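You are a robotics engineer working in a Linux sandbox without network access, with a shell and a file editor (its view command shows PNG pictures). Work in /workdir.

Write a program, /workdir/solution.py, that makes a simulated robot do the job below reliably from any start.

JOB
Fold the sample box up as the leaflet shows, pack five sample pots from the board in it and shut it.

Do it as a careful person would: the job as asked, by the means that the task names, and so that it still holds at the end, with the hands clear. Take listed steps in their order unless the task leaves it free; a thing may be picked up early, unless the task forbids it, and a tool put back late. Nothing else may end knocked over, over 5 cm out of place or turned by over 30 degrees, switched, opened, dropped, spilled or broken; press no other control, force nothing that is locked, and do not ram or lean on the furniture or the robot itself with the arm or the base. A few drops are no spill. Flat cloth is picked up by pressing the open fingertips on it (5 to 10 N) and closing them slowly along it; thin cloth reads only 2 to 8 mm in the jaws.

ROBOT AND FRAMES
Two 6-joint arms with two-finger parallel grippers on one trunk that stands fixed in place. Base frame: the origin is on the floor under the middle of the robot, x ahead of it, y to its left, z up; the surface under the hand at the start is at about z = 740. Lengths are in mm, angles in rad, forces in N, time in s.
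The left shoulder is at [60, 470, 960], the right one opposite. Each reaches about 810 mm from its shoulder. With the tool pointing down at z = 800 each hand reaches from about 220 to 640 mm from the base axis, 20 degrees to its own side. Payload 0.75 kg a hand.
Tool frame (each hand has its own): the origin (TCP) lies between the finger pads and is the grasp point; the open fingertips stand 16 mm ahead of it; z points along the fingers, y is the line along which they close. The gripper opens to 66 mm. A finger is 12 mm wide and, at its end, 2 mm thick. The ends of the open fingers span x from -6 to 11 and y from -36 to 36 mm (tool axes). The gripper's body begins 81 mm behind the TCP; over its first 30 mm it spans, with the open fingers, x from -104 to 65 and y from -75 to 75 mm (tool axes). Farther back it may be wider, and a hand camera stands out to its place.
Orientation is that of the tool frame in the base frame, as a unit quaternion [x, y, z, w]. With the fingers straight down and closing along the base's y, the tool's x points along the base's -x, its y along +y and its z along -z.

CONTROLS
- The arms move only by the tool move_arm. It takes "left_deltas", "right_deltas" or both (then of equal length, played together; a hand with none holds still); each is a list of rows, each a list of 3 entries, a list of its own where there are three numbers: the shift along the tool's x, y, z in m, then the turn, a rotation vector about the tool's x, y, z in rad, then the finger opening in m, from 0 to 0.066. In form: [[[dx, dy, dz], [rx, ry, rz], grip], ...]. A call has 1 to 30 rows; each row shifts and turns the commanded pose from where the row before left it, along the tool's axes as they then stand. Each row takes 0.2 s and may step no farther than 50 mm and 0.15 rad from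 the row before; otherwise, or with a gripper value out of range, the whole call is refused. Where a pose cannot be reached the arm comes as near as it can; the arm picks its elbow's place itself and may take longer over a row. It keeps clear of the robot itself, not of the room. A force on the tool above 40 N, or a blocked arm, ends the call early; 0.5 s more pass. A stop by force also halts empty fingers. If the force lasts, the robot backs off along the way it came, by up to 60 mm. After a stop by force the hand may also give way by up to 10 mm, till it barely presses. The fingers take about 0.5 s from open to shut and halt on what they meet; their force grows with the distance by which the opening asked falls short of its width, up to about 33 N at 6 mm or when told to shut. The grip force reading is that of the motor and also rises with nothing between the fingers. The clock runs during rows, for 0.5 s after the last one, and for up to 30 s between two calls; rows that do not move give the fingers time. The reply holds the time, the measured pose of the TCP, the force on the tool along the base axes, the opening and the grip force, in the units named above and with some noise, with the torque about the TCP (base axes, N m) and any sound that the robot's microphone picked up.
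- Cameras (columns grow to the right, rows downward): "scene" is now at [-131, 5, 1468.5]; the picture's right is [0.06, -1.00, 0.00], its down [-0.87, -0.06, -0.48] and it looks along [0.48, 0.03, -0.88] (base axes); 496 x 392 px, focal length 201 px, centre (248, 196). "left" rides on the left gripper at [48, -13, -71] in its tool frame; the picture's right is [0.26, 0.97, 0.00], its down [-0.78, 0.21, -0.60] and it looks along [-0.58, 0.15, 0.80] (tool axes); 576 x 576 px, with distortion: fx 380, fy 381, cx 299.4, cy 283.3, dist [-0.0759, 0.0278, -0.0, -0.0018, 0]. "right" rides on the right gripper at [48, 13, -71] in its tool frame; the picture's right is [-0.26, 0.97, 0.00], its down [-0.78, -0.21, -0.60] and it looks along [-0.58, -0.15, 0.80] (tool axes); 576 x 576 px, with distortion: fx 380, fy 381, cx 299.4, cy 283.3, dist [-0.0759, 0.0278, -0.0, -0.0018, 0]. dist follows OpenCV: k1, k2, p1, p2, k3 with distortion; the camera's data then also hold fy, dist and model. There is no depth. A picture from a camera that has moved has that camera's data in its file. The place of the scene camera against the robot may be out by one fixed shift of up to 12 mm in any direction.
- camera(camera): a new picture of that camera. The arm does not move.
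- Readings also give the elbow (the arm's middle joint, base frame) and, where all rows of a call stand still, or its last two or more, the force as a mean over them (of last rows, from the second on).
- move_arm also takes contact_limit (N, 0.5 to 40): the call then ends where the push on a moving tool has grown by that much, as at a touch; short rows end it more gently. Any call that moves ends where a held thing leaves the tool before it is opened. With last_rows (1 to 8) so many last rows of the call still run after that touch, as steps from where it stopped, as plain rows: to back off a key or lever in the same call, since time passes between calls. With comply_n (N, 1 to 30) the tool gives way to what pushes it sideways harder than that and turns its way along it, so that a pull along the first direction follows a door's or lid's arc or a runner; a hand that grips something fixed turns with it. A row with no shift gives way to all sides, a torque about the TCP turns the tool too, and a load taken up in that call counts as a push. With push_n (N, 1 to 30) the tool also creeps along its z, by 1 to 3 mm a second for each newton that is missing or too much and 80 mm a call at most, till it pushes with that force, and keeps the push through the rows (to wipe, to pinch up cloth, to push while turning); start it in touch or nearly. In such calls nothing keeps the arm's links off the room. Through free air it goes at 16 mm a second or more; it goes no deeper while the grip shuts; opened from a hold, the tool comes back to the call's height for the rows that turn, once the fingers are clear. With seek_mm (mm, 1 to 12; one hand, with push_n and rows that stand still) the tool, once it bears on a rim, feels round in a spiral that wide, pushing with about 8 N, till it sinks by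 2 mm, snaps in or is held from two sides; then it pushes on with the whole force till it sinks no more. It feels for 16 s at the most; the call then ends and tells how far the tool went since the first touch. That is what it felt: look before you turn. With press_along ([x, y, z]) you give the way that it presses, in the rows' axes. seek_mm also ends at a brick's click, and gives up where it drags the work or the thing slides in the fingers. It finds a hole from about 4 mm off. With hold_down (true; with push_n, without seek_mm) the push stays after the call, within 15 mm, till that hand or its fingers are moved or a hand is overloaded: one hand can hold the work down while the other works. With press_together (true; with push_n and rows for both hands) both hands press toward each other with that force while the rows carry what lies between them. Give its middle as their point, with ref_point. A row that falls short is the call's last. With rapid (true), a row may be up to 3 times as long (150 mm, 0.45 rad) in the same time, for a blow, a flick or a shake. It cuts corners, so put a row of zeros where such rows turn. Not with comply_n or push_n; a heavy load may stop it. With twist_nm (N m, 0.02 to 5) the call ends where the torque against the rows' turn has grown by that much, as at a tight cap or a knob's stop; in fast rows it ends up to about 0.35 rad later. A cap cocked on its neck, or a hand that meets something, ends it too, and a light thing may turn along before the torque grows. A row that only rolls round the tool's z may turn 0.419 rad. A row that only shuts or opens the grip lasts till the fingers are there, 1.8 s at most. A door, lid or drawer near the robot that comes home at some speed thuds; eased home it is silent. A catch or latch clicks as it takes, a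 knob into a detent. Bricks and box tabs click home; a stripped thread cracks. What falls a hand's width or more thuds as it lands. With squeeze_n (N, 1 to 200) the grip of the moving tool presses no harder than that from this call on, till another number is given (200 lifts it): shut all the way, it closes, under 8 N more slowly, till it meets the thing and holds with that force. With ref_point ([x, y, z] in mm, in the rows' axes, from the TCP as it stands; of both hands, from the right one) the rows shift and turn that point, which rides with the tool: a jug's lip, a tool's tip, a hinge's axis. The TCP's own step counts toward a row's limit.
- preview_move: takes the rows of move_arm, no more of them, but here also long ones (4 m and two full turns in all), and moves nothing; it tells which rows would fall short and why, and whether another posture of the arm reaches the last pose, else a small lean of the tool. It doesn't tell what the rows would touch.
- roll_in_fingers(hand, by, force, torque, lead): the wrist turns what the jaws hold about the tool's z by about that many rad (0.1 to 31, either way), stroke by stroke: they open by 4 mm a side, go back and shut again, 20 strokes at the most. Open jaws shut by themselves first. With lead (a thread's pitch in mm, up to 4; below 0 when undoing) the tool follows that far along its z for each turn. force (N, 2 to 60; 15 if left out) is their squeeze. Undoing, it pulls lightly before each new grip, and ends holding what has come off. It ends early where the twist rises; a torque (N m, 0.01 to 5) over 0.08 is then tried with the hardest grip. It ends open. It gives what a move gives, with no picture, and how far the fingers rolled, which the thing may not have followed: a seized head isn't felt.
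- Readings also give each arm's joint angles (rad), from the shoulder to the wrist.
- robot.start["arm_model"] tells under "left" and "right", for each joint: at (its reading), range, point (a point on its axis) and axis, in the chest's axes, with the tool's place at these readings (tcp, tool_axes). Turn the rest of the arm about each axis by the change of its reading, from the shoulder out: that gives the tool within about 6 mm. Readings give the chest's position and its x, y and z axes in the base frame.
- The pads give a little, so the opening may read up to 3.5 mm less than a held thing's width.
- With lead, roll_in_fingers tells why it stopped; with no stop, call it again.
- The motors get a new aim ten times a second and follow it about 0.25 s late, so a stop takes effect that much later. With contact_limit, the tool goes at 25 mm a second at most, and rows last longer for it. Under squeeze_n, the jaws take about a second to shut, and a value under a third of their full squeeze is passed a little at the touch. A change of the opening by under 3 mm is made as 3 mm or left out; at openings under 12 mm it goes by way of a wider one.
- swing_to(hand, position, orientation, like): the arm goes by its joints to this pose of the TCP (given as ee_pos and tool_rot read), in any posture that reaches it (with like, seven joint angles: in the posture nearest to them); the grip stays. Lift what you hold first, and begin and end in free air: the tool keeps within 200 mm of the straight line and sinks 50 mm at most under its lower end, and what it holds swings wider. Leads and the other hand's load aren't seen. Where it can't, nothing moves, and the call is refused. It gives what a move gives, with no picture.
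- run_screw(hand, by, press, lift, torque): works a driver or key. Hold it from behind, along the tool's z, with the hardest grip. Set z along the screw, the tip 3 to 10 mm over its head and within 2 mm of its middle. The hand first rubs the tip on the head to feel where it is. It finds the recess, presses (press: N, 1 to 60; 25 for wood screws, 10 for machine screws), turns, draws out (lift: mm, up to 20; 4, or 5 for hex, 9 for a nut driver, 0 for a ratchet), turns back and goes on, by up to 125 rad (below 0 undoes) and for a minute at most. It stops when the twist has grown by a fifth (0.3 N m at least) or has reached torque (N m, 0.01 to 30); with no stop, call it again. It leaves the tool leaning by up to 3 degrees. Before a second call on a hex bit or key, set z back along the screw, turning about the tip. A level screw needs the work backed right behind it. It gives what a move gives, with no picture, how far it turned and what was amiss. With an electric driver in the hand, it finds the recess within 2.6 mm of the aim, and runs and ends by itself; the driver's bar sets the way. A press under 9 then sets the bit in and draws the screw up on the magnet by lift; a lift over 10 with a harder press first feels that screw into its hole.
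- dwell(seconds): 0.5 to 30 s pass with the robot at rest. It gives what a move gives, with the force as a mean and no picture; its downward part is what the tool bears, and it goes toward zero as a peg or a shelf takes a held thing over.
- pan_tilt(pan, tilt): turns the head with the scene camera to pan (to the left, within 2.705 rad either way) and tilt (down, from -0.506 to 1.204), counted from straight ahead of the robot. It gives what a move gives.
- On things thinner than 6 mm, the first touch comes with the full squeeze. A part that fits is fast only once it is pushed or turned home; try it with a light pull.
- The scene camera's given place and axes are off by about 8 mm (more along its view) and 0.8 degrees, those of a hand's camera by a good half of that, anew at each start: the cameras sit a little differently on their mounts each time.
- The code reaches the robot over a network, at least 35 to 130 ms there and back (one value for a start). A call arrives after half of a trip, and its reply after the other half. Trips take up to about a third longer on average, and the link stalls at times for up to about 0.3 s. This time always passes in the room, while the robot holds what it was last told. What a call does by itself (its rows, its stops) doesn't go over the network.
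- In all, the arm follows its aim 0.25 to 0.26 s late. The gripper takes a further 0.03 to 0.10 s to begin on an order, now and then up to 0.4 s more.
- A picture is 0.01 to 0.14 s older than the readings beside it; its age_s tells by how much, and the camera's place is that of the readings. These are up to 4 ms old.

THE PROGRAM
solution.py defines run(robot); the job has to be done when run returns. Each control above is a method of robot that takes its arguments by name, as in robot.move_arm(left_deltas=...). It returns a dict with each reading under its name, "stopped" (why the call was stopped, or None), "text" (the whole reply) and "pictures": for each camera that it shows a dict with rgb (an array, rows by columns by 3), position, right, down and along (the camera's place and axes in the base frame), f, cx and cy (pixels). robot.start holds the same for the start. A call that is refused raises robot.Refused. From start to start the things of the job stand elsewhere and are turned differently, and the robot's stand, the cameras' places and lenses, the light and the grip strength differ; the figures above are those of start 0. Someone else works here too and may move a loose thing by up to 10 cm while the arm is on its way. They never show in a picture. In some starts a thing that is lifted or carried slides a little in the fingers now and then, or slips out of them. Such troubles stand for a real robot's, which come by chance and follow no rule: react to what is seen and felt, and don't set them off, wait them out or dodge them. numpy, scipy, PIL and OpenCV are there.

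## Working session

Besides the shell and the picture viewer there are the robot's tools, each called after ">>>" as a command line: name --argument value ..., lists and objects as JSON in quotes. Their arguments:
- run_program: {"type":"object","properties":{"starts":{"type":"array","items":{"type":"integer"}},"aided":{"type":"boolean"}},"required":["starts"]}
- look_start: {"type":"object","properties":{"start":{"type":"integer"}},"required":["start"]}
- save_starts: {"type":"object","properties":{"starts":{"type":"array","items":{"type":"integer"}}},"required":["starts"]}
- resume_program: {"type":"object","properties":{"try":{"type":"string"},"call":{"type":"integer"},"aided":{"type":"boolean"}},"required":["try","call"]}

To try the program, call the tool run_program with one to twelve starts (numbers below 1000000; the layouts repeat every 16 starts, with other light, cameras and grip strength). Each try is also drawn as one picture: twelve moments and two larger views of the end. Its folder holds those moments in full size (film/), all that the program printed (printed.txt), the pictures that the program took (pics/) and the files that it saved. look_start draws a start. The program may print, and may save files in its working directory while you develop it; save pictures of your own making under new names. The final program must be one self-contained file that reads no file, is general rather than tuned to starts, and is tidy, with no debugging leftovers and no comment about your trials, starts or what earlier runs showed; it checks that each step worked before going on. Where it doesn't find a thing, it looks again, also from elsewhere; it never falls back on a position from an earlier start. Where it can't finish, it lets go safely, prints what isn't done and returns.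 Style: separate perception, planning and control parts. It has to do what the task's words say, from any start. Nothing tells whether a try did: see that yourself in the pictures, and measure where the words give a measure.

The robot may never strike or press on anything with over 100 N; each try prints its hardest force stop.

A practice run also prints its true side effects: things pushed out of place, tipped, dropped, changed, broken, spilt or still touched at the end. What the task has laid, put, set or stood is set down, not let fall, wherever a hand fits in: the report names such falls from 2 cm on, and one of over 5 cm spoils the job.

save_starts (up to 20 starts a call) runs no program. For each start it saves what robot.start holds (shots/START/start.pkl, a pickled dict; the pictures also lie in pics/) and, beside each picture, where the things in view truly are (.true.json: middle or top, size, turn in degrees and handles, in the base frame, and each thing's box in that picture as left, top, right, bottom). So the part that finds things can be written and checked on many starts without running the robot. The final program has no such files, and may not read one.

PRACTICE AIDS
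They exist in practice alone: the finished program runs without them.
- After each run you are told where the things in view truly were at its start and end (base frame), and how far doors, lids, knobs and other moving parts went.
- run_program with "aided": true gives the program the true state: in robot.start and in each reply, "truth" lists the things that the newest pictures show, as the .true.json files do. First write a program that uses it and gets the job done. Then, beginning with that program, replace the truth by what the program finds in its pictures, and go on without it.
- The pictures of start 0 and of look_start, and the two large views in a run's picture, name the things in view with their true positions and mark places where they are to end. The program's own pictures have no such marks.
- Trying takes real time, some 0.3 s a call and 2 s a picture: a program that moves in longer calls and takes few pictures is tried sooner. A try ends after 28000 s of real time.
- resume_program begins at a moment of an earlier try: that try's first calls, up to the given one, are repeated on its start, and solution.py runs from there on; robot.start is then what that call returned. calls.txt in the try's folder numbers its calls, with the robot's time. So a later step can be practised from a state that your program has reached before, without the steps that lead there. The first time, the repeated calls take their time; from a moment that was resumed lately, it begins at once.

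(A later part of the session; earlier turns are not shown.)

>>> run_program --starts '[0,3,4,6,8,9]' --aided true

```text
start 0: the program ran to its end; ended at 2161 s after 863 calls; force stops 0; side effects: none; picture: runs/104_start0/film.png
truly, at the start (base frame, mm): sample box middle [409.0, 206.0, 741.0], turned -19.0 degrees; sample pot middle [424.0, -297.0, 761.0], turned -157.0 degrees; sample box inside top [409.0, 208.0, 743.0], turned -19.0 degrees; sample pot middle [445.0, -215.0, 761.0], turned 169.0 degrees; sample pot middle [357.0, -236.0, 761.0], turned -174.0 degrees; sample pot middle [467.0, -133.0, 761.0], turned 135.0 degrees; sample pot middle [378.0, -154.0, 761.0], turned 152.0 degrees; board middle [406.0, -205.0, 744.0], turned 165.0 degrees; sample box inner wall middle [360.0, 60.0, 741.0], turned to -0.0 degrees (shut 90.0, open 0.0); sample box left front ear middle [258.0, 151.0, 741.0], turned to -0.0 degrees (shut 90.0, open 0.0); sample box wall top middle [369.0, 86.0, 741.0], turned to -0.0 degrees (shut 90.0, open 0.0); sample box front wall middle [377.0, 112.0, 741.0], turned to -0.0 degrees (shut 90.0, open 0.0); sample box left side middle [289.0, 246.0, 741.0], turned to 0.0 degrees (shut 90.0, open 0.0); sample box right front ear middle [497.0, 71.0, 741.0], turned to -0.0 degrees (shut 90.0, open 0.0); sample box right side middle [529.0, 166.0, 741.0], turned to 0.0 degrees (shut 90.0, open 0.0); sample box left back ear middle [321.0, 339.0, 741.0], turned to 0.0 degrees (shut 90.0, open 0.0)
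truly, at the end (base frame, mm): sample box middle [439.0, 73.0, 741.0], turned -4.0 degrees; board middle [406.0, -205.0, 744.0], turned 165.0 degrees
truly, parts that move: sample box inner wall turns from 90 (shut) to 0 (open) degrees: -0 at the start, -0.2 to 108.9 on the way, 96.6 at the end; sample box left front ear turns from 90 (shut) to 0 (open) degrees: -0 at the start, -21.5 to 150 on the way, 89.6 at the end; sample box wall top turns from 90 (shut) to 0 (open) degrees: -0 at the start, -0 to 98.1 on the way, 82.5 at the end; sample box front wall turns from 90 (shut) to 0 (open) degrees: -0 at the start, -0.2 to 90.8 on the way, 89.5 at the end; sample box left side turns from 90 (shut) to 0 (open) degrees: 0 at the start, 0 to 144 on the way, 89.5 at the end; sample box right front ear turns from 90 (shut) to 0 (open) degrees: -0 at the start, -10.7 to 139.9 on the way, 89.6 at the end; sample box right side turns from 90 (shut) to 0 (open) degrees: 0 at the start, 0 to 141.2 on the way, 89.5 at the end; sample box left back ear turns from 90 (shut) to 0 (open) degrees: 0 at the start, -21.5 to 138.8 on the way, 89.6 at the end
15 done 10 troubles [] 1969s

start 3: the program ran to its end; ended at 1899 s after 731 calls; force stops 0; side effects: sample board pots was pushed out of place; picture: runs/104_start3/film.png
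truly, at the start (base frame, mm): sample box middle [341.0, 211.0, 741.0], turned -88.0 degrees; sample pot middle [330.0, -129.0, 761.0], turned 37.0 degrees; sample box inside top [342.0, 211.0, 743.0], turned -88.0 degrees; sample pot middle [283.0, -58.0, 761.0], turned 71.0 degrees; sample pot middle [373.0, -50.0, 761.0], turned 54.0 degrees; sample pot middle [377.0, -200.0, 761.0], turned 3.0 degrees; sample pot middle [420.0, -121.0, 761.0], turned 20.0 degrees; board middle [363.0, -107.0, 744.0], turned 33.0 degrees; sample box right side middle [344.0, 85.0, 741.0], turned to 0.0 degrees (shut 90.0, open 0.0); sample box right front ear middle [244.0, 82.0, 741.0], turned to -0.0 degrees (shut 90.0, open 0.0); sample box front wall middle [242.0, 208.0, 741.0], turned to -0.0 degrees (shut 90.0, open 0.0); sample box right back ear middle [442.0, 88.0, 741.0], turned to 0.0 degrees (shut 90.0, open 0.0); sample box back wall middle [439.0, 214.0, 741.0], turned to -0.0 degrees (shut 90.0, open 0.0); sample box left side middle [337.0, 337.0, 741.0], turned to 0.0 degrees (shut 90.0, open 0.0); sample box left front ear middle [237.0, 334.0, 741.0], turned to -0.0 degrees (shut 90.0, open 0.0); sample box right lid wing middle [539.0, 101.0, 741.0], turned to 0.0 degrees (shut 90.0, open 0.0)
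truly, at the end (base frame, mm): sample box middle [329.0, 126.0, 741.0], turned -7.0 degrees; sample box inside top [329.0, 128.0, 743.0], turned -7.0 degrees; sample pot middle [285.0, 157.0, 755.0], turned -80.0 degrees; sample pot middle [383.0, 145.0, 755.0], turned -169.0 degrees; sample pot middle [372.0, 104.0, 755.0], turned 127.0 degrees; sample pot middle [274.0, 103.0, 755.0], turned -101.0 degrees; sample box right front ear middle [392.0, 47.0, 766.0], turned to 89.6 degrees (shut 90.0, open 0.0); sample box right side middle [430.0, 113.0, 766.0], turned to 89.2 degrees (shut 90.0, open 0.0); sample box wall top middle [320.0, 55.0, 791.0], turned to 90.5 degrees (shut 90.0, open 0.0); sample box inner wall middle [321.0, 59.0, 766.0], turned to 88.7 degrees (shut 90.0, open 0.0); sample box front wall middle [320.0, 52.0, 766.0], turned to 89.4 degrees (shut 90.0, open 0.0); sample box right back ear middle [412.0, 187.0, 766.0], turned to 89.5 degrees (shut 90.0, open 0.0); sample box back wall middle [341.0, 218.0, 757.0], turned to 39.9 degrees (shut 90.0, open 0.0); sample box right lid wing middle [444.0, 268.0, 833.0], turned to 91.8 degrees (shut 90.0, open 0.0); sample box left side middle [228.0, 139.0, 766.0], turned to 89.3 degrees (shut 90.0, open 0.0); sample box left back ear middle [264.0, 208.0, 766.0], turned to 85.3 degrees (shut 90.0, open 0.0)
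truly, parts that move: sample box right side turns from 90 (shut) to 0 (open) degrees: 0 at the start, 0 to 146.2 on the way, 89.2 at the end; sample box right front ear turns from 90 (shut) to 0 (open) degrees: -0 at the start, -22.9 to 140.8 on the way, 89.6 at the end; sample box front wall turns from 90 (shut) to 0 (open) degrees: -0 at the start, -0.1 to 90.6 on the way, 89.4 at the end; sample box right back ear turns from 90 (shut) to 0 (open) degrees: 0 at the start, -23.2 to 151.4 on the way, 89.5 at the end; sample box back wall turns from 90 (shut) to 0 (open) degrees: -0 at the start, -0.8 to 42.1 on the way, 39.9 at the end; sample box left side turns from 90 (shut) to 0 (open) degrees: 0 at the start, 0 to 147.1 on the way, 89.3 at the end; sample box left front ear turns from 90 (shut) to 0 (open) degrees: -0 at the start, -25.4 to 140.5 on the way, 89.6 at the end; sample box right lid wing turns from 90 (shut) to 0 (open) degrees: 0 at the start, 0 to 168.3 on the way, 91.8 at the end
Traceback (most recent call last): | File "solution.py", line 2616, in carry | File "solution.py", line 2362, in carry | File "solution.py", line 2344, in pick | <run_path>.Astray: a pot is not where it was
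13 done 13 troubles ['pots'] 1893s

start 4: the program ran to its end; ended at 2025 s after 829 calls; force stops 1, the hardest at 42 N; side effects: none; picture: runs/104_start4/film.png
truly, at the start (base frame, mm): sample box middle [350.0, 170.0, 741.0], turned -4.0 degrees; sample pot middle [398.0, -191.0, 761.0], turned 113.0 degrees; sample box inside top [350.0, 171.0, 743.0], turned -4.0 degrees; sample pot middle [347.0, -258.0, 761.0], turned 147.0 degrees; sample pot middle [295.0, -326.0, 761.0], turned -179.0 degrees; sample pot middle [257.0, -244.0, 761.0], turned 164.0 degrees; sample pot middle [309.0, -176.0, 761.0], turned 130.0 degrees; sample box inner wall middle [339.0, 16.0, 741.0], turned to -0.0 degrees (shut 90.0, open 0.0); sample box wall top middle [341.0, 43.0, 741.0], turned to -0.0 degrees (shut 90.0, open 0.0); sample box front wall middle [343.0, 71.0, 741.0], turned to -0.0 degrees (shut 90.0, open 0.0); sample box right front ear middle [468.0, 61.0, 741.0], turned to -0.0 degrees (shut 90.0, open 0.0); sample box left front ear middle [217.0, 80.0, 741.0], turned to -0.0 degrees (shut 90.0, open 0.0); sample box right side middle [476.0, 160.0, 741.0], turned to 0.0 degrees (shut 90.0, open 0.0); board middle [315.0, -234.0, 744.0], turned 143.0 degrees; sample box left side middle [224.0, 179.0, 741.0], turned to 0.0 degrees (shut 90.0, open 0.0); sample box back wall middle [358.0, 268.0, 741.0], turned to -0.0 degrees (shut 90.0, open 0.0)
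truly, at the end (base frame, mm): sample box inside top [332.0, 124.0, 743.0], turned -32.0 degrees; board middle [315.0, -234.0, 744.0], turned 143.0 degrees
truly, parts that move: sample box inner wall turns from 90 (shut) to 0 (open) degrees: -0 at the start, -1.2 to 109 on the way, 97.3 at the end; sample box wall top turns from 90 (shut) to 0 (open) degrees: -0 at the start, -0 to 98.1 on the way, 81.8 at the end; sample box front wall turns from 90 (shut) to 0 (open) degrees: -0 at the start, -0.1 to 90.8 on the way, 89.5 at the end; sample box right front ear turns from 90 (shut) to 0 (open) degrees: -0 at the start, -15.9 to 143.5 on the way, 89.6 at the end; sample box left front ear turns from 90 (shut) to 0 (open) degrees: -0 at the start, -16.9 to 146 on the way, 89.6 at the end; sample box right side turns from 90 (shut) to 0 (open) degrees: 0 at the start, 0 to 143.4 on the way, 89.3 at the end; sample box left side turns from 90 (shut) to 0 (open) degrees: 0 at the start, 0 to 143.8 on the way, 89.3 at the end; sample box back wall turns from 90 (shut) to 0 (open) degrees: -0 at the start, -0.6 to 90.5 on the way, 89.6 at the end
15 done 10 troubles [] 1946s

start 6: the program ran to its end; ended at 1328 s after 554 calls; force stops 0; side effects: none; picture: runs/104_start6/film.png
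truly, at the start (base frame, mm): sample box middle [370.0, 232.0, 741.0], turned -65.0 degrees; sample pot middle [491.0, -49.0, 761.0], turned -165.0 degrees; sample box inside top [371.0, 233.0, 743.0], turned -65.0 degrees; sample pot middle [404.0, -22.0, 761.0], turned 178.0 degrees; sample pot middle [506.0, -132.0, 761.0], turned -131.0 degrees; sample pot middle [420.0, -105.0, 761.0], turned -148.0 degrees; sample pot middle [475.0, 35.0, 761.0], turned 161.0 degrees; sample box right front ear middle [333.0, 76.0, 741.0], turned to -0.0 degrees (shut 90.0, open 0.0); sample box front wall middle [280.0, 190.0, 741.0], turned to -0.0 degrees (shut 90.0, open 0.0); sample box wall top middle [255.0, 178.0, 741.0], turned to -0.0 degrees (shut 90.0, open 0.0); sample box inner wall middle [230.0, 167.0, 741.0], turned to -0.0 degrees (shut 90.0, open 0.0); sample box right side middle [424.0, 118.0, 741.0], turned to 0.0 degrees (shut 90.0, open 0.0); sample box left front ear middle [225.0, 304.0, 741.0], turned to -0.0 degrees (shut 90.0, open 0.0); sample box right back ear middle [512.0, 161.0, 741.0], turned to 0.0 degrees (shut 90.0, open 0.0); sample box back wall middle [459.0, 275.0, 741.0], turned to -0.0 degrees (shut 90.0, open 0.0); sample box left side middle [316.0, 346.0, 741.0], turned to 0.0 degrees (shut 90.0, open 0.0)
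truly, at the end (base frame, mm): sample box middle [510.0, 558.0, 742.0], turned 135.0 degrees; sample pot middle [487.0, -79.0, 761.0], turned -153.0 degrees; sample box inside top [509.0, 557.0, 743.0], turned 135.0 degrees; sample pot middle [396.0, -72.0, 761.0], turned -169.0 degrees; sample pot middle [522.0, -156.0, 761.0], turned -118.0 degrees; sample pot middle [431.0, -150.0, 761.0], turned -134.0 degrees; sample pot middle [452.0, -1.0, 761.0], turned 174.0 degrees; sample box right lid wing middle [291.0, 501.0, 742.0], turned to 0.2 degrees (shut 90.0, open 0.0); sample box lid middle [375.0, 422.0, 741.0], turned to 0.0 degrees (shut 90.0, open 0.0); sample box lid flap middle [320.0, 367.0, 760.0], turned to 64.7 degrees (shut 90.0, open 0.0); sample box right back ear middle [406.0, 559.0, 766.0], turned to 84.6 degrees (shut 90.0, open 0.0); sample box back wall middle [441.0, 488.0, 742.0], turned to -0.0 degrees (shut 90.0, open 0.0); sample box right side middle [438.0, 630.0, 766.0], turned to 89.0 degrees (shut 90.0, open 0.0); sample box left back ear middle [512.0, 455.0, 766.0], turned to 87.2 degrees (shut 90.0, open 0.0); sample box left lid wing middle [455.0, 338.0, 742.0], turned to 0.1 degrees (shut 90.0, open 0.0); sample box inner wall middle [558.0, 606.0, 767.0], turned to 96.7 degrees (shut 90.0, open 0.0)
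truly, parts that move: sample box right front ear turns from 90 (shut) to 0 (open) degrees: -0 at the start, -19 to 134.7 on the way, 89.6 at the end; sample box front wall turns from 90 (shut) to 0 (open) degrees: -0 at the start, -0.2 to 90.8 on the way, 89.5 at the end; sample box wall top turns from 90 (shut) to 0 (open) degrees: -0 at the start, -0 to 98 on the way, 82.4 at the end; sample box inner wall turns from 90 (shut) to 0 (open) degrees: -0 at the start, -1.1 to 109.1 on the way, 96.7 at the end; sample box right side turns from 90 (shut) to 0 (open) degrees: 0 at the start, 0 to 144.6 on the way, 89 at the end; sample box left front ear turns from 90 (shut) to 0 (open) degrees: -0 at the start, -22.3 to 142.2 on the way, 89.6 at the end; sample box right back ear turns from 90 (shut) to 0 (open) degrees: 0 at the start, -19.3 to 144.5 on the way, 84.6 at the end; sample box back wall turns from 90 (shut) to 0 (open) degrees: -0 at the start, -0.5 to 0.3 on the way, -0 at the end
Traceback (most recent call last): | File "solution.py", line 2204, in fold_flap | File "solution.py", line 2179, in level | File "solution.py", line 1963, in press | <run_path>.Trouble: the left hand does not press where it should
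10 done 13 troubles ['left lid wing'] 1296s

start 8: the program ran to its end; ended at 1985 s after 811 calls; force stops 1, the hardest at 40 N; side effects: none; picture: runs/104_start8/film.png
truly, at the start (base frame, mm): sample box middle [294.0, 197.0, 741.0], turned -63.0 degrees; sample pot middle [339.0, -145.0, 761.0], turned -89.0 degrees; sample box inside top [296.0, 197.0, 743.0], turned -63.0 degrees; sample pot middle [490.0, -148.0, 761.0], turned -38.0 degrees; sample pot middle [417.0, -192.0, 761.0], turned -72.0 degrees; sample pot middle [412.0, -101.0, 761.0], turned -55.0 degrees; sample pot middle [485.0, -57.0, 761.0], turned -21.0 degrees; sample box back wall middle [383.0, 241.0, 741.0], turned to -0.0 degrees (shut 90.0, open 0.0); sample box right back ear middle [439.0, 128.0, 741.0], turned to 0.0 degrees (shut 90.0, open 0.0); sample box right side middle [351.0, 84.0, 741.0], turned to 0.0 degrees (shut 90.0, open 0.0); board middle [433.0, -136.0, 744.0], turned -59.0 degrees; sample box lid middle [466.0, 283.0, 741.0], turned to -0.0 degrees (shut 90.0, open 0.0); sample box right lid wing middle [521.0, 181.0, 741.0], turned to 0.0 degrees (shut 90.0, open 0.0); sample box front wall middle [206.0, 153.0, 741.0], turned to -0.0 degrees (shut 90.0, open 0.0); sample box right front ear middle [261.0, 39.0, 741.0], turned to -0.0 degrees (shut 90.0, open 0.0); sample box left back ear middle [326.0, 353.0, 741.0], turned to 0.0 degrees (shut 90.0, open 0.0)
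truly, at the end (base frame, mm): sample box middle [351.0, 122.0, 741.0], turned -31.0 degrees
truly, parts that move: sample box back wall turns from 90 (shut) to 0 (open) degrees: -0 at the start, -0.1 to 90.5 on the way, 87 at the end; sample box right back ear turns from 90 (shut) to 0 (open) degrees: 0 at the start, -21.1 to 148.8 on the way, 89.4 at the end; sample box right side turns from 90 (shut) to 0 (open) degrees: 0 at the start, 0 to 145.4 on the way, 89.8 at the end; sample box lid turns from 90 (shut) to 0 (open) degrees: -0 at the start, -0.1 to 89.7 on the way, 87.6 at the end; sample box right lid wing turns from 90 (shut) to 0 (open) degrees: 0 at the start, 0 to 168.4 on the way, 99.3 at the end; sample box front wall turns from 90 (shut) to 0 (open) degrees: -0 at the start, -0.1 to 90.8 on the way, 89.5 at the end; sample box right front ear turns from 90 (shut) to 0 (open) degrees: -0 at the start, -20.7 to 147.6 on the way, 89.6 at the end; sample box left back ear turns from 90 (shut) to 0 (open) degrees: 0 at the start, -18.3 to 147.9 on the way, 89.4 at the end
15 done 11 troubles [] 1934s

start 9: the program ran to its end; ended at 1541 s after 620 calls; force stops 0; side effects: none; picture: runs/104_start9/film.png
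truly, at the start (base frame, mm): sample box middle [344.0, 172.0, 741.0], turned -68.0 degrees; sample pot middle [455.0, -207.0, 761.0], turned -122.0 degrees; sample box inside top [346.0, 172.0, 743.0], turned -68.0 degrees; sample pot middle [426.0, -127.0, 761.0], turned -156.0 degrees; sample pot middle [397.0, -47.0, 761.0], turned 170.0 degrees; sample pot middle [336.0, -115.0, 761.0], turned -173.0 degrees; sample pot middle [365.0, -194.0, 761.0], turned -139.0 degrees; sample box right side middle [391.0, 55.0, 741.0], turned to 0.0 degrees (shut 90.0, open 0.0); sample box front wall middle [253.0, 135.0, 741.0], turned to -0.0 degrees (shut 90.0, open 0.0); sample box right front ear middle [298.0, 18.0, 741.0], turned to -0.0 degrees (shut 90.0, open 0.0); sample box wall top middle [227.0, 125.0, 741.0], turned to -0.0 degrees (shut 90.0, open 0.0); sample box inner wall middle [201.0, 115.0, 741.0], turned to -0.0 degrees (shut 90.0, open 0.0); sample box back wall middle [436.0, 208.0, 741.0], turned to -0.0 degrees (shut 90.0, open 0.0); sample box right back ear middle [482.0, 91.0, 741.0], turned to 0.0 degrees (shut 90.0, open 0.0); sample box left side middle [298.0, 289.0, 741.0], turned to 0.0 degrees (shut 90.0, open 0.0); sample box left front ear middle [205.0, 252.0, 741.0], turned to -0.0 degrees (shut 90.0, open 0.0)
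truly, at the end (base frame, mm): 
truly, parts that move: sample box right side turns from 90 (shut) to 0 (open) degrees: 0 at the start, 0 to 145.6 on the way, 89.3 at the end; sample box front wall turns from 90 (shut) to 0 (open) degrees: -0 at the start, -0.1 to 90.8 on the way, 89.5 at the end; sample box right front ear turns from 90 (shut) to 0 (open) degrees: -0 at the start, -21.1 to 142.7 on the way, 89.6 at the end; sample box wall top turns from 90 (shut) to 0 (open) degrees: -0 at the start, -0 to 97.9 on the way, 82.2 at the end; sample box inner wall turns from 90 (shut) to 0 (open) degrees: -0 at the start, -0.2 to 109.3 on the way, 96.9 at the end; sample box back wall turns from 90 (shut) to 0 (open) degrees: -0 at the start, -0.5 to 90.5 on the way, 87.4 at the end; sample box right back ear turns from 90 (shut) to 0 (open) degrees: 0 at the start, -21.4 to 149.7 on the way, 89.4 at the end; sample box left side turns from 90 (shut) to 0 (open) degrees: 0 at the start, 0 to 144.1 on the way, 89.3 at the end
15 done 4 troubles [] 1556s
```

```bash
cd /workdir; for d in runs/104_*; do echo "## $d"; grep -E "TROUBLE|STOP|^== |station|found" $d/out.txt | grep -v "== before\|== pot'" | cut -c1-150; done
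```

```text
## runs/104_start0
== survey call 36 t 93 409,206,-19 
   station [320.  283.9 -18.1] | 409,206,-19 
   TROUBLE the edge has slipped off the finger | 345,260,-21 
   found 0.0 | 345,260,-21 
   station [321.7 283.9 -20.3] | 345,260,-21 
   TROUBLE the edge has slipped off the finger | 324,279,-21 
   found 0.0 | 324,279,-21 
   station [318.3 279.2 -21.1] | 324,279,-21 
   TROUBLE the edge has slipped off the finger | 318,280,-22 
   found 3.0 | 318,280,-22 
   station [318.7 279.8 -21.4] | 318,280,-22 
   TROUBLE the edge has slipped off the finger | 310,284,-22 
   found 6.0 | 310,284,-22 
   station [317.6 283.1 -21.5] | 310,284,-22 
   TROUBLE the edge has slipped off the finger | 306,288,-22 
   found 6.0 | 306,288,-22 
   station [313.  299.3 -22.1] | 306,288,-22 
   TROUBLE the edge has slipped off the finger | 307,302,-23 RS:18
   found 21.0 | 307,302,-23 
   station [307.6 301.9 -23.1] | 307,302,-23 
== right side call 248 t 589 302,299,-23 
   station [392.1 163.5  37.2] | 302,299,-23 
   TROUBLE the edge has slipped off the finger | 388,165,37 
   found 0.0 | 388,165,37 
   TROUBLE the fingers do not come to stand level | 388,165,37 
   found 0.0 | 388,165,37 
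   station [463.4 315.4  32.2] | 388,165,37 
== left side call 352 t 823 466,321,32 
== right back ear call 374 t 883 475,308,36 
== left front ear call 397 t 950 474,307,32 
== left back ear call 419 t 1009 479,298,31 
   station [464.3 297.4  31.7] | 479,298,31 
== right front ear call 453 t 1102 474,293,29 
== left side upright call 462 t 1124 476,291,28 
== right side upright call 471 t 1144 476,290,29 
   station [327.4 215.2 153.9] | 476,290,29 
== front wall call 523 t 1288 324,220,154 
   station [535.   39.2  34.3] | 324,220,154 
== left lid wing call 567 t 1415 534,39,34 
   TROUBLE the edge has slipped off the finger | 534,40,34 
   found 6.0 | 534,40,34 
   TROUBLE the edge has slipped off the finger | 534,39,34 
   found 15.0 | 534,39,34 
== right lid wing call 643 t 1628 540,41,35 
== lid flap call 667 t 1691 544,39,35 
   station [441.3  69.3  -4.8] | 544,39,35 
== back wall call 695 t 1776 438,75,-5 
   station [440.3  74.1  -4.3] | 438,75,-5 
== pot call 712 t 1812 438,75,-5 
== pots call 839 t 2088 438,73,-5 
== lid call 862 t 2154 439,73,-4 
## runs/104_start3
== survey call 39 t 111 341,211,-88 
== left side call 68 t 189 340,208,-88 
   TROUBLE the edge has slipped off the finger | 340,212,-89 
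   found 15.0 | 340,212,-89 
   station [ 448.7  243.  -153.5] | 340,212,-89 
== right side call 125 t 321 446,237,-153 
== right front ear call 148 t 387 448,224,-155 
== right back ear call 171 t 453 445,228,-156 
== left front ear call 194 t 518 448,218,-152 
   station [ 450.7  310.  -152.3] | 448,218,-152 
== left back ear call 227 t 601 448,302,-151 
== left side upright call 236 t 622 445,299,-151 
== right side upright call 245 t 644 446,296,-152 
   station [ 463.6  102.8 -136.2] | 446,296,-152 
   TROUBLE the edge has slipped off the finger | 461,101,-137 LFE:83
   found 4.0 0.0 | 458,98,-137 
   station [ 461.7   99.4 -136.6] | 458,98,-137 
   TROUBLE the edge has slipped off the finger | 457,95,-137 WT:12 IW:2 LFE:83
   found 8.0 0.0 | 454,91,-137 
   station [ 456.5   91.7 -161.5] | 454,91,-137 
== front wall call 370 t 1021 453,87,-160 
   station [ 637.4  252.6 -274.4] | 453,87,-160 
== left lid wing call 411 t 1129 625,250,86 
== right lid wing call 442 t 1216 619,246,86 
== lid flap call 468 t 1289 618,244,86 
   station [ 337.3  124.1 -354.2] | 618,244,86 
== back wall call 499 t 1384 335,121,6 
   station [ 352.9  121.1 -353.4] | 335,121,6 
== pot call 533 t 1453 345,121,7 
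   TROUBLE a pot is not where it was | 345,121,7 
   found | 345,121,7 
   TROUBLE no pot is in sight and in reach | 345,121,7 
   found | 345,121,7 
   station [ 363.7  121.5 -358.2] | 345,121,7 
   TROUBLE no pot is in sight and in reach | 355,120,2 
   found | 355,120,2 
   station [ 374.2  105.9 -363. ] | 355,120,2 
   TROUBLE there is no free way for the left arm | 367,108,-3 
   found | 367,108,-3 
   TROUBLE a pot is not where it was | 367,108,-3 
   found | 367,108,-3 
   TROUBLE a pot is not where it was | 367,108,-3 
   found | 367,108,-3 
   TROUBLE no pot is in sight and in reach | 367,108,-3 
   found | 367,108,-3 
   station [ 385.7   93.2 -362.7] | 367,108,-3 
   TROUBLE no pot is in sight and in reach | 379,95,-3 
   found | 379,95,-3 
   station [ 337.4  126.2 -367.4] | 379,95,-3 
   TROUBLE a pot is not where it was | 329,126,-7 
   found | 329,126,-7 
   TROUBLE a pot is not where it was | 329,126,-7 
## runs/104_start4
== survey call 38 t 103 350,170,-4 
   station [285.7 183.4  -4.2] | 350,170,-4 
   TROUBLE the edge has slipped off the finger | 295,178,-3 
   found 0.0 | 295,178,-3 
   TROUBLE the edge has slipped off the finger | 287,179,-3 RS:9
   found 6.0 | 287,179,-3 
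   station [287.9 181.2  -2.9] | 287,179,-3 
== right side call 133 t 316 284,178,-2 
   station [410.6 181.8  62.8] | 284,178,-2 
   TROUBLE the edge has slipped off the finger | 403,178,63 
   found 3.0 | 403,178,63 
== left side call 195 t 458 403,179,64 
== right front ear call 217 t 515 398,182,64 
== right back ear call 239 t 573 405,177,63 
== left front ear call 263 t 646 403,171,61 
== left back ear call 285 t 702 418,161,57 
== left side upright call 293 t 717 419,160,58 
== right side upright call 301 t 732 419,156,58 
   station [320.7 219.8 163.2] | 419,156,58 
   STOP 324 move_arm stopped in row 3 (left hand): the force on the tool passed its limit at 42 N (the readings
   TROUBLE the left hand was stopped: stopped in row 3 (left hand): the force on the tool passed its limit at 42 N (the readings are from after the st
   found 0.0 4.0 | 307,219,163 
   station [330.6 207.8 158.8] | 307,219,163 
   TROUBLE the edge has slipped off the finger | 322,206,159 
   found 0.0 4.0 | 319,204,159 
== front wall call 416 t 1048 318,201,159 
   station [506.5 203.1 134.1] | 318,201,159 
   TROUBLE the edge has slipped off the finger | 506,200,134 
   found 6.0 | 506,199,134 
   TROUBLE the edge has slipped off the finger | 507,200,134 
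   found 3.0 | 507,199,134 
   TROUBLE the edge has slipped off the finger | 508,199,134 
   found 12.0 | 508,199,134 
   TROUBLE the edge has slipped off the finger | 509,202,134 
   found 0.0 | 509,202,134 
== lid flap call 544 t 1352 507,201,135 
   station [485.1 236.9  95. ] | 507,201,135 
   TROUBLE the edge has slipped off the finger | 478,232,95 
   found 6.0 | 479,232,95 
== right lid wing call 606 t 1503 478,231,96 
== left lid wing call 635 t 1583 476,227,97 
   station [334.1 140.2 -32.9] | 476,227,97 
== back wall call 663 t 1665 330,139,-33 
   station [338.5 126.9 -32.7] | 330,139,-33 
== pot call 693 t 1725 333,124,-32 
== pots call 805 t 1950 333,124,-32 
== lid call 828 t 2018 331,123,-32 
## runs/104_start6
== survey call 37 t 98 370,232,-65 
   station [400.7 336.3 -65.2] | 370,232,-65 
   TROUBLE the edge has slipped off the finger | 395,323,-67 
   found 21.0 | 395,323,-67 
== left side call 97 t 242 400,319,-67 
   station [401.5 313.8 -77.5] | 400,319,-67 
   TROUBLE the edge has slipped off the finger | 402,320,-77 
   found 3.0 | 402,320,-77 
   TROUBLE the edge has slipped off the finger | 401,327,-78 
   found 6.0 | 401,327,-78 
   TROUBLE the edge has slipped off the finger | 399,336,-79 
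   found 9.0 | 399,336,-79 
   TROUBLE the edge has slipped off the finger | 399,345,-80 RS:22
   found 30.0 | 399,345,-80 
== right side call 218 t 508 400,346,-81 
   TROUBLE the right front ear may not have stayed | 424,342,-89 
   found 81.0 | 424,342,-89 
== right front ear call 250 t 584 424,342,-89 
== right back ear call 274 t 656 420,337,-89 
== left front ear call 296 t 717 425,336,-88 
== left back ear call 318 t 774 430,329,-86 
== left side upright call 326 t 790 434,326,-85 
== right side upright call 334 t 805 433,328,-86 
   station [ 329.3  202.8 -221.2] | 433,328,-86 
   STOP 371 move_arm stopped in row 4 (left hand): the held thing left the tool; the commanded pose is now the 
== front wall call 388 t 949 332,211,142 
   station [ 515.7  539.7 -223.4] | 332,211,142 
   TROUBLE the edge has slipped off the finger | 512,547,138 
   found 15.0 | 512,547,137 
== lid flap call 443 t 1084 516,552,138 
   TROUBLE the edge has slipped off the finger | 514,554,137 
   found 3.0 | 514,554,137 
   TROUBLE the edge has slipped off the finger | 512,557,136 
   found 3.0 | 512,557,136 
   TROUBLE the edge has slipped off the finger | 511,559,135 
   found 6.0 | 511,559,135 
   TROUBLE the left hand does not press where it should | 511,559,135 
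   found 3.0 | 511,559,135 
   TROUBLE the edge has slipped off the finger | 510,558,135 
   found 6.0 | 510,558,135 
   station [ 515.4  553.5 -225. ] | 510,558,135 
   TROUBLE the left hand does not press where it should | 510,558,135 
## runs/104_start8
== survey call 38 t 107 294,197,-63 
   station [286.4 227.5 -63.4] | 294,197,-63 
   TROUBLE the edge has slipped off the finger | 286,228,-65 
   found 6.0 | 286,228,-65 
   station [289.1 234.4 -65.1] | 286,228,-65 
   TROUBLE the edge has slipped off the finger | 287,242,-67 
   found 6.0 | 287,242,-67 
   station [289.4 229.4 -66.8] | 287,242,-67 
== right side call 144 t 354 290,226,-67 
   station [ 438.4  211.2 -122. ] | 290,226,-67 
   TROUBLE the edge has slipped off the finger | 441,211,-122 
   found 0.0 | 441,211,-122 
   station [ 424.5  227.6 -122. ] | 441,211,-122 
   TROUBLE the edge has slipped off the finger | 427,223,-122 
   found 3.0 | 427,223,-122 
== left side call 239 t 568 421,219,-121 
== right front ear call 261 t 623 419,216,-122 
== right back ear call 283 t 686 418,213,-124 
   STOP 301 move_arm stopped in row 17 (left hand): the force on the tool passed its limit at 40 N (the reading
   TROUBLE the left hand was stopped: stopped in row 17 (left hand): the force on the tool passed its limit at 40 N (the readings are from after the s
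   found 93.0 | 441,219,-118 LS:69 LFE:78
== left front ear call 313 t 756 441,219,-118 
== left back ear call 335 t 817 442,214,-116 
== left side upright call 343 t 831 442,208,-116 
== right side upright call 351 t 845 444,209,-116 
   station [ 320.5  224.1 -206.2] | 444,209,-116 
   TROUBLE the inner wall has not come down | 317,224,154 
   found 48.0 48.0 | 314,221,154 RFE:87 FW:51 WT:55 IW:34 LS:85 LFE:84
   station [ 343.1  223.3 -215.9] | 314,221,154 
== front wall call 438 t 1090 341,223,144 
   station [ 580.    89.8 -295.5] | 341,223,144 
   TROUBLE the edge has slipped off the finger | 578,91,64 
   found 9.0 | 578,91,64 
   TROUBLE the edge has slipped off the finger | 578,91,64 
   found 0.0 | 578,91,64 
== left lid wing call 525 t 1294 576,89,64 
   TROUBLE the edge has slipped off the finger | 576,89,64 
   found 0.0 | 576,89,64 
== right lid wing call 581 t 1443 573,87,64 
   station [ 348.1  132.2 -390.6] | 573,87,64 
   TROUBLE the edge has slipped off the finger | 346,130,-31 
   found 6.0 | 348,130,-31 
   station [ 346.8  130.8 -390.7] | 348,130,-31 
   TROUBLE the flap is not between the fingers | 348,130,-31 
   found 27.0 | 345,123,-31 LF:27
== lid flap call 663 t 1649 348,122,-31 
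== back wall call 680 t 1703 349,124,-31 
   station [ 348.1  122.  -391.2] | 349,124,-31 
== pot call 701 t 1746 349,124,-31 
== pots call 787 t 1913 349,124,-31 
== lid call 810 t 1979 351,122,-31 
## runs/104_start9
== survey call 37 t 104 344,172,-68 
   station [304.3 262.9 -67.9] | 344,172,-68 
   TROUBLE the edge has slipped off the finger | 307,263,-72 
   found 9.0 | 307,263,-72 
== right side call 101 t 259 307,261,-73 
   station [ 422.8  186.4 -132.3] | 307,261,-73 
   TROUBLE the edge has slipped off the finger | 425,182,-132 
   found 3.0 | 425,182,-132 
== left side call 163 t 403 419,180,-132 
== right front ear call 185 t 459 430,172,-136 
== left front ear call 207 t 515 428,166,-136 
== right back ear call 229 t 573 428,169,-138 
== left back ear call 251 t 629 434,167,-135 
== left side upright call 260 t 650 430,160,-134 
== right side upright call 268 t 665 430,159,-134 
   station [ 380.2  190.8 -239.1] | 430,159,-134 
== front wall call 318 t 807 375,186,122 
   station [ 550.6   39.2 -322.7] | 375,186,122 
== left lid wing call 361 t 927 553,41,38 
   TROUBLE the edge has slipped off the finger | 552,41,39 
   found 15.0 | 552,41,39 
   TROUBLE the flap is not between the fingers | 546,37,40 
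   found 24.0 | 543,35,41 RLW:24
== right lid wing call 437 t 1121 540,32,41 
== lid flap call 461 t 1182 541,30,41 
   station [ 343.8  135.6 -393.6] | 541,30,41 
== back wall call 490 t 1267 343,133,-33 
   station [ 339.4  132.2 -392.7] | 343,133,-33 
== pot call 511 t 1309 343,133,-33 
== pots call 596 t 1469 343,133,-33 
== lid call 619 t 1534 343,133,-34 
```

```bash
cd /workdir; cat dev/x13.py; grep -hE "plan |seat|rock|TROUBLE" runs/104_start0/out.txt | head -60 | cut -c1-120
```

```text
ALL=[]
T=[(c,sq,H) for c in (.1,.6) for sq,H in ((8,0),(8,5),(10,5),(6,5),(8,9),(10.5,9))]
def run(robot):
    j=Dev(robot);rig=j.rig;j.quiet=True
    try:
        j.survey();rng=np.random.default_rng(int(abs(j.world.box.x)))
        j.next_step(j.agenda([*FOLDING,*CLOSING]));count=0
        for name in ('left side','lid flap','right side','left lid wing','right lid wing'):
            plan=choose(flap_ways(name),j.world,AMPLE-5)
            if not plan or plan.merit<2 or count>=3: continue
            count+=1
            hand=plan.hand;L=PANELS[name].length
            r0=plan.way.strokes['outer seat'].rot[0];flip=int(np.sign(r0[0,1]));lean=float(np.round(np.degrees(np.arcsin(-r0[1,2]))))
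            st0=j.begin(plan);st=j.level(plan,st0);R=st['outer seat'].rot[0]@st0['outer seat'].rot[0].T
            F=j.world.box.frame@plan.way.frame;ax=F.rot[:,1];t0=j.spy.box().frame@plan.way.frame
            def ang(): return round(j.spy.truth[name]['now'],1)
            def clear(Fn):
                o,i=(rig.pose(hand,s).tip[0] for s in (-flip,flip));bias=to_rotvec(R)@ax
                return o[2]-i[2]+3-bias*rig.gap(hand),Fn.into(i)[0],Fn.into(o)[0]+L
            out=[]
            def trial(c,sq,H,P=17):
                G['TIP_CLEAR']=c;s=pumping(L,flip,lean,(0,))
                now=j.spy.box().frame@plan.way.frame;Fn=F@t0.inverse()@now;x0=now.origin
                pinch,rock=(s[k].pushing(-P*Z+H*X) for k in ('pinch 0','rock 0'));rock=rock[:11];g0=pinch.gap[-1]
                pinch=pinch[:-3].pushing(-P*Z)+pinch[-3:]
                pinch,rock=(k.placed(Fn).turned(R) for k in (pinch,rock))
                up=s['ease 0'][-1].placed(Fn).turned(R);a0=ang()
                try:
                    rig.move(hand,up.pushing(0).shifted(4*Z)+up[[0,0]]+pinch,squeeze_n=sq);g1=rig.gap(hand)-g0;f=rig.force(hand)@F.rot
                    now=j.spy.box().frame@plan.way.frame;c1=clear(F@t0.inverse()@now)
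                    rig.move(hand,rock);rig.wait(.5);g2=rig.gap(hand)-g0;an=ang();f2=rig.force(hand)@F.rot
                    now=j.spy.box().frame@plan.way.frame;mv=(F.rot.T@(now.origin-x0))[0]
                    rig.move(hand,replace(rock[[10,8,6,6]],grip=np.array([g0-9,g0-9,g0+3,g0+3])).pushing(-3*Z).shifted(vectors(0,0,[0,0,0,6]))+up[[0,0]].pushing(0).shifted(8*Z))
                    out.append((c,sq,H,a0,*c1,g1,g2,an,f[0],f[2],f2[0],f2[2],mv));return True
                except Trouble:
                    j.withdraw(hand);rig.regain_step(hand)
            for k in rng.permutation(len(T)):
                if not trial(*T[k]): break
            d=F.rot.T@(F.origin-SHOULDER[hand])
            ALL.extend((name,*d[:2])+o for o in out)
            print('##',name,hand,flip,lean,'rest',ang(),'from shoulder',d[:2].round())
            for o in sorted(out,key=lambda o:(o[2],o[1],o[0])): print('   c %3.1f sq %2d H %d a0 %3.1f| clear %4.1f inner %4.1f outer %4.1f | gap %5.1f %5.1f ang %4.1f F %3.0f %2.0f, %3.0f %2.0f moved %4.1f'%o)
            now=rig.pose(hand);rig.move(hand,now.onward(70*Z,20));j.look()
    except Exception: fail()
    finally: j.save();pickle.dump(ALL,open('all.pkl','wb'))
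  plan right side left -2 8.0
   seat 0.4 | 344,261,-21 
   rock -0.3 -10.7 | 345,260,-21 
   TROUBLE the edge has slipped off the finger | 345,260,-21 
  plan right side left 8 4.0
   seat 0.2 | 325,279,-21 
   rock -1.6 -10.3 | 325,278,-21 
   TROUBLE the edge has slipped off the finger | 324,279,-21 
  plan right side left 5 6.75
   seat 0.3 | 318,280,-21 
   rock -0.6 -11.7 | 320,279,-21 RS:6
   TROUBLE the edge has slipped off the finger | 318,280,-22 
  plan right side left 3 10.75
   seat 0.2 | 318,280,-22 
   rock -1.6 -12.0 | 313,282,-21 RS:10
   TROUBLE the edge has slipped off the finger | 310,284,-22 
  plan right side left 4 8.0
   seat 0.2 | 315,283,-22 
   rock -1.9 -11.0 | 310,285,-22 
   TROUBLE the edge has slipped off the finger | 306,288,-22 
  plan right side left 7 10.75
   seat 0.4 | 313,298,-22 
   rock -1.0 -9.3 | 309,301,-23 RS:41
   TROUBLE the edge has slipped off the finger | 307,302,-23 RS:18
  plan right side left -9 10.75
   seat 0.2 | 307,302,-23 
   rock 0.3 -5.9 | 306,303,-24 RS:61
  plan left side left 10 6.75
   seat 1.2 | 388,164,37 
   seat 1.1 | 388,164,37 
   seat 0.7 | 388,164,37 
   rock -0.6 -10.7 | 388,164,37 
   TROUBLE the edge has slipped off the finger | 388,165,37 
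  plan left side left 8 8.0
   seat 1.2 | 388,165,37 
   seat 1.4 | 388,165,37 
   seat 1.2 | 388,165,37 
   TROUBLE the fingers do not come to stand level | 388,165,37 
  plan left side left 20 0.0
   seat 0.3 | 461,316,32 
   rock -1.9 -5.7 | 461,316,32 LS:41
   rock -5.7 -5.9 | 461,316,32 LS:61
  plan right back ear left 20 0.0
  plan left front ear left 20 0.0
  plan left back ear left 20 0.0
  plan right front ear left 20 0.0
  plan left side upright left 20 0.0
  plan right side upright left 16 3.75
  plan front wall left 5 0.0
   seat -0.1 | 325,221,154 
   rock -1.5 -5.3 | 325,221,154 WT:27 IW:15
  plan left lid wing left 20 0.0
   seat 0.9 | 530,37,34 
   rock -7.1 -6.0 | 530,37,34 LLW:38
   rock -4.7 -3.3 | 530,37,34 LLW:58
  plan right lid wing left 17 2.75
   seat 0.1 | 534,39,34 
   rock -1.2 -11.6 | 534,40,34 
   TROUBLE the edge has slipped off the finger | 534,40,34 
  plan right lid wing left 17 0.0
```

```bash
cd /workdir; head -70 runs/101_start4/out.txt | cut -c1-170; for s in 3 4 6 8 9; do echo "# $s"; grep -hE "plan |rock" runs/104_start$s/out.txt | cut -d'|' -f1 | tr -d '\n' | sed 's/  plan/\n/g' | grep rock | cut -c1-120; done
```

```text
   fit 41 l 0 0.82 [ 9.1  0.8 -0.4] 
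   fit 49 l 54 0.97 [ 6.5  2.9 -0.3] 
   fit 52 l 0 0.84 [ 4.6  5.4 -0.3] 
## lid flap left -1 -0.0 rest 0.6 from shoulder [ -2. 265.]
   c 0.1 sq  8 H 0 a0 0.6| clear  0.1 inner  3.1 outer -8.9 | gap   5.0  -4.3 ang 10.4 F  -7 25,  -3 18 moved -3.2
   c 0.6 sq  8 H 0 a0 0.1| clear  0.5 inner  8.4 outer  1.2 | gap   0.2  -0.3 ang 11.5 F  -1 27,   1 10 moved -1.0
   c 0.1 sq  6 H 5 a0 0.0| clear -0.0 inner  5.8 outer -12.7 | gap  11.4  -1.1 ang  9.8 F -12 27,  -3  9 moved  2.1
   c 0.6 sq  6 H 5 a0 0.0| clear  0.7 inner  5.2 outer  0.4 | gap  -2.2 -11.7 ang  0.0 F  -6 26,  -1  8 moved  1.8
   c 0.1 sq  8 H 5 a0 0.5| clear -0.2 inner  3.8 outer -15.0 | gap  11.8 -10.4 ang  0.4 F -14 28,  -2  7 moved  2.9
   c 0.6 sq  8 H 5 a0 0.0| clear  0.6 inner  5.6 outer -0.0 | gap  -1.4  -1.9 ang 11.6 F  -6 28,  -3 11 moved  0.0
   c 0.1 sq 10 H 5 a0 0.0| clear  0.1 inner  6.3 outer -5.4 | gap   4.6  -2.1 ang 10.8 F -12 25,  -4  8 moved  0.5
   c 0.6 sq 10 H 5 a0 0.6| clear  0.9 inner  4.5 outer  0.5 | gap  -3.0  -3.5 ang 11.2 F  -6 26,  -4 22 moved -0.1
   c 0.1 sq  8 H 9 a0 0.0| clear -0.0 inner  4.2 outer -8.2 | gap   5.4 -12.2 ang  0.6 F -14 34,  -0  8 moved  5.6
   c 0.6 sq  8 H 9 a0 0.4| clear  0.8 inner  4.0 outer  0.3 | gap  -3.4 -10.1 ang  0.6 F  -9 26,  -3 16 moved  6.6
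   c 0.1 sq 10 H 9 a0 0.0| clear  0.1 inner  5.3 outer -6.3 | gap   4.6  -3.2 ang 10.3 F -17 29,  -6 12 moved  3.6
   c 0.6 sq 10 H 9 a0 0.0| clear  0.7 inner  5.8 outer  0.2 | gap  -1.4 -11.0 ang  0.0 F -10 29,  -0  1 moved  8.5
   fit 108 l 54 0.95 [ 7.2  3.5 -0. ] 
   fit 111 l 0 0.91 [ 7.7  3.7 -0.5] 
## right lid wing left -1 12.0 rest 0.3 from shoulder [-382.  105.]
   c 0.1 sq  8 H 0 a0 0.1| clear  0.3 inner  6.7 outer -0.3 | gap  -0.1  -2.2 ang 10.6 F  -6  9,  -7  8 moved -1.0
   c 0.6 sq  8 H 0 a0 0.0| clear  0.5 inner  7.3 outer  1.6 | gap  -1.3 -10.5 ang  0.3 F  -2 12,   2 16 moved -1.0
   c 0.1 sq  6 H 5 a0 0.1| clear  0.1 inner  9.7 outer  2.7 | gap  -0.1  -5.3 ang  9.7 F  -8  9,  -7 12 moved  4.6
   c 0.6 sq  6 H 5 a0 0.4| clear  0.3 inner  8.5 outer  1.7 | gap  -0.3  -1.7 ang 11.5 F  -5  9,  -7 12 moved -1.0
   c 0.1 sq  8 H 5 a0 0.0| clear  0.2 inner  7.9 outer -0.2 | gap   1.1  -1.6 ang 10.9 F  -6 11,  -8 14 moved -1.0
   c 0.6 sq  8 H 5 a0 0.1| clear  0.6 inner  7.4 outer  0.1 | gap   0.3  -0.1 ang 11.9 F  -6 11,  -6 13 moved  0.0
   c 0.1 sq 10 H 5 a0 0.2| clear  0.1 inner  7.7 outer  2.7 | gap  -2.1  -6.4 ang  9.5 F  -6  9,  -6 12 moved  5.5
   c 0.6 sq 10 H 5 a0 0.0| clear  0.4 inner  9.1 outer  1.9 | gap   0.2  -1.1 ang 11.5 F  -8 10,  -5 14 moved  0.0
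   c 0.1 sq  8 H 9 a0 0.1| clear  0.1 inner  7.0 outer -1.6 | gap   1.6  -3.8 ang 10.0 F -10 11,  -7 16 moved  1.9
   c 0.6 sq  8 H 9 a0 0.1| clear  0.1 inner  9.1 outer  2.7 | gap  -0.6  -3.3 ang 10.7 F  -8 10,  -7 15 moved  1.8
   c 0.1 sq 10 H 9 a0 0.1| clear  0.2 inner  1.6 outer -0.1 | gap  -5.3  -8.0 ang  9.5 F  -8 12,  -8 13 moved  6.6
   c 0.6 sq 10 H 9 a0 0.0| clear  0.1 inner  5.7 outer  0.0 | gap  -1.4  -4.1 ang 10.6 F -10 11,  -9 13 moved  5.6
   fit 167 l 54 0.96 [7.8 3.2 0. ] 
# 3
 left side left 19 0.0   rock -1.1 -2.1    rock -1.9 -4.0 
 right side left 8 2.75   rock 1.3 -12.6 
 right side left 20 0.0   rock -0.4 -1.6 
 front wall left 3 6.25   rock -2.6 -12.4 
 front wall left 3 6.25   rock -2.6 -10.6 
 front wall left 1 2.25   rock -3.0 -7.1 
 left lid wing left 20 0.0   rock -0.5 -2.7    rock -1.8 -3.9 
 right lid wing left 20 0.0   rock 0.2 -0.2    rock 0.7 -4.3 
 lid flap left 16 4.0   rock -5.4 -5.1    rock -3.1 -1.4 
# 4
 right side left 11 0.0   rock -0.9 -10.5 
 right side left 11 2.75   rock -1.0 -10.1 
 right side left 9 2.75   rock -0.4 -8.1    rock -7.0 -5.9 
 left side left 19 0.0   rock 1.0 -12.9 
 left side left 17 2.75   rock -0.1 -8.1    rock -7.0 -5.8 
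 front wall left 13 2.25   rock 0.4 -9.8 
 front wall left 12 2.25   rock -1.5 -6.9 
 lid flap left 12 4.0   rock 0.0 -12.6 
 lid flap left 13 6.75   rock -0.6 -11.4 
 lid flap left 13 2.75   rock -1.0 -13.1 
 left lid wing right 12 8.0   rock -3.5 -10.9 
 lid flap left 11 0.0   rock -1.1 -5.0    rock -4.3 -3.0 
 left lid wing left 16 4.0   rock -0.3 -11.0 
 right lid wing left 16 4.0   rock 0.3 -5.7    rock -3.4 -3.1 
 left lid wing left 13 6.75   rock -0.5 -6.7    rock -3.4 -2.5 
# 6
 left side left 19 0.0   rock -1.5 -10.1 
 left side left 17 2.75   rock 2.0 -5.0 
 right side left 20 0.0   rock -0.8 -10.5 
 right side left 17 2.75   rock -1.5 -11.6 
 right side left 17 2.75   rock -1.5 -12.3 
 right side left 15 4.0   rock -2.2 -9.1 
 front wall left 8 2.25   rock -1.2 -6.8 
 lid flap left 20 0.0   rock -1.5 -12.1 
 lid flap left 17 2.75   rock 2.9 -0.7 
 left lid wing left 16 4.0   rock -1.6 -11.1 
 left lid wing left 13 6.75   rock -2.6 -10.7 
 left lid wing left 13 6.75   rock 0.2 -12.5 
 right lid wing left 9 10.75   rock 0.5 -10.4 
# 8
 right side left 1 6.75   rock -0.5 -12.1 
 right side left 6 4.0   rock -1.0 -12.1 
 right side left -6 6.75   rock -1.6 -8.8    rock -7.0 -5.9 
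 left side left 13 6.75   rock -0.5 -10.8 
 left side left 12 2.75   rock -0.5 -11.9 
 left side left 15 4.0   rock -2.5 -8.4    rock -5.9 -3.9 
 front wall left 3 0.0   rock 0.3 -7.3 
 left lid wing left 20 0.0   rock -1.2 -13.5 
 right lid wing left 20 0.0   rock -2.3 -12.4 
 left lid wing left 17 2.75   rock -0.3 -6.2    rock -3.9 -2.2 
 right lid wing left 17 2.75   rock -3.8 -13.3 
 right lid wing left 17 2.75   rock -2.7 -6.7    rock -4.2 -2.4 
 lid flap left 9 4.0   rock -3.8 -10.9 
 lid flap left 8 2.75   rock -2.3 -5.1    rock -2.6 -1.1 
 lid flap left 8 6.75   rock -4.8 -6.2 
# 9
 right side left 12 4.0   rock -0.1 -11.3 
 right side left 8 6.75   rock -1.7 -8.5    rock -7.7 -6.6 
 left side left 19 0.0   rock -0.4 -12.3 
 left side left 17 2.75   rock -0.1 -7.2    rock -7.7 -6.6 
 front wall left 1 4.0   rock 2.8 -7.8 
 left lid wing left 20 0.0   rock -4.5 -6.2    rock -3.6 -2.5 
 right lid wing left 18 0.0   rock 3.2 -13.3 
 right lid wing left 17 2.75   rock 4.1 -2.2 
 right lid wing left 17 2.75   rock -5.5 -6.0 
 lid flap left 12 8.0   rock -2.1 -4.5    rock -2.8 -1.7 
```

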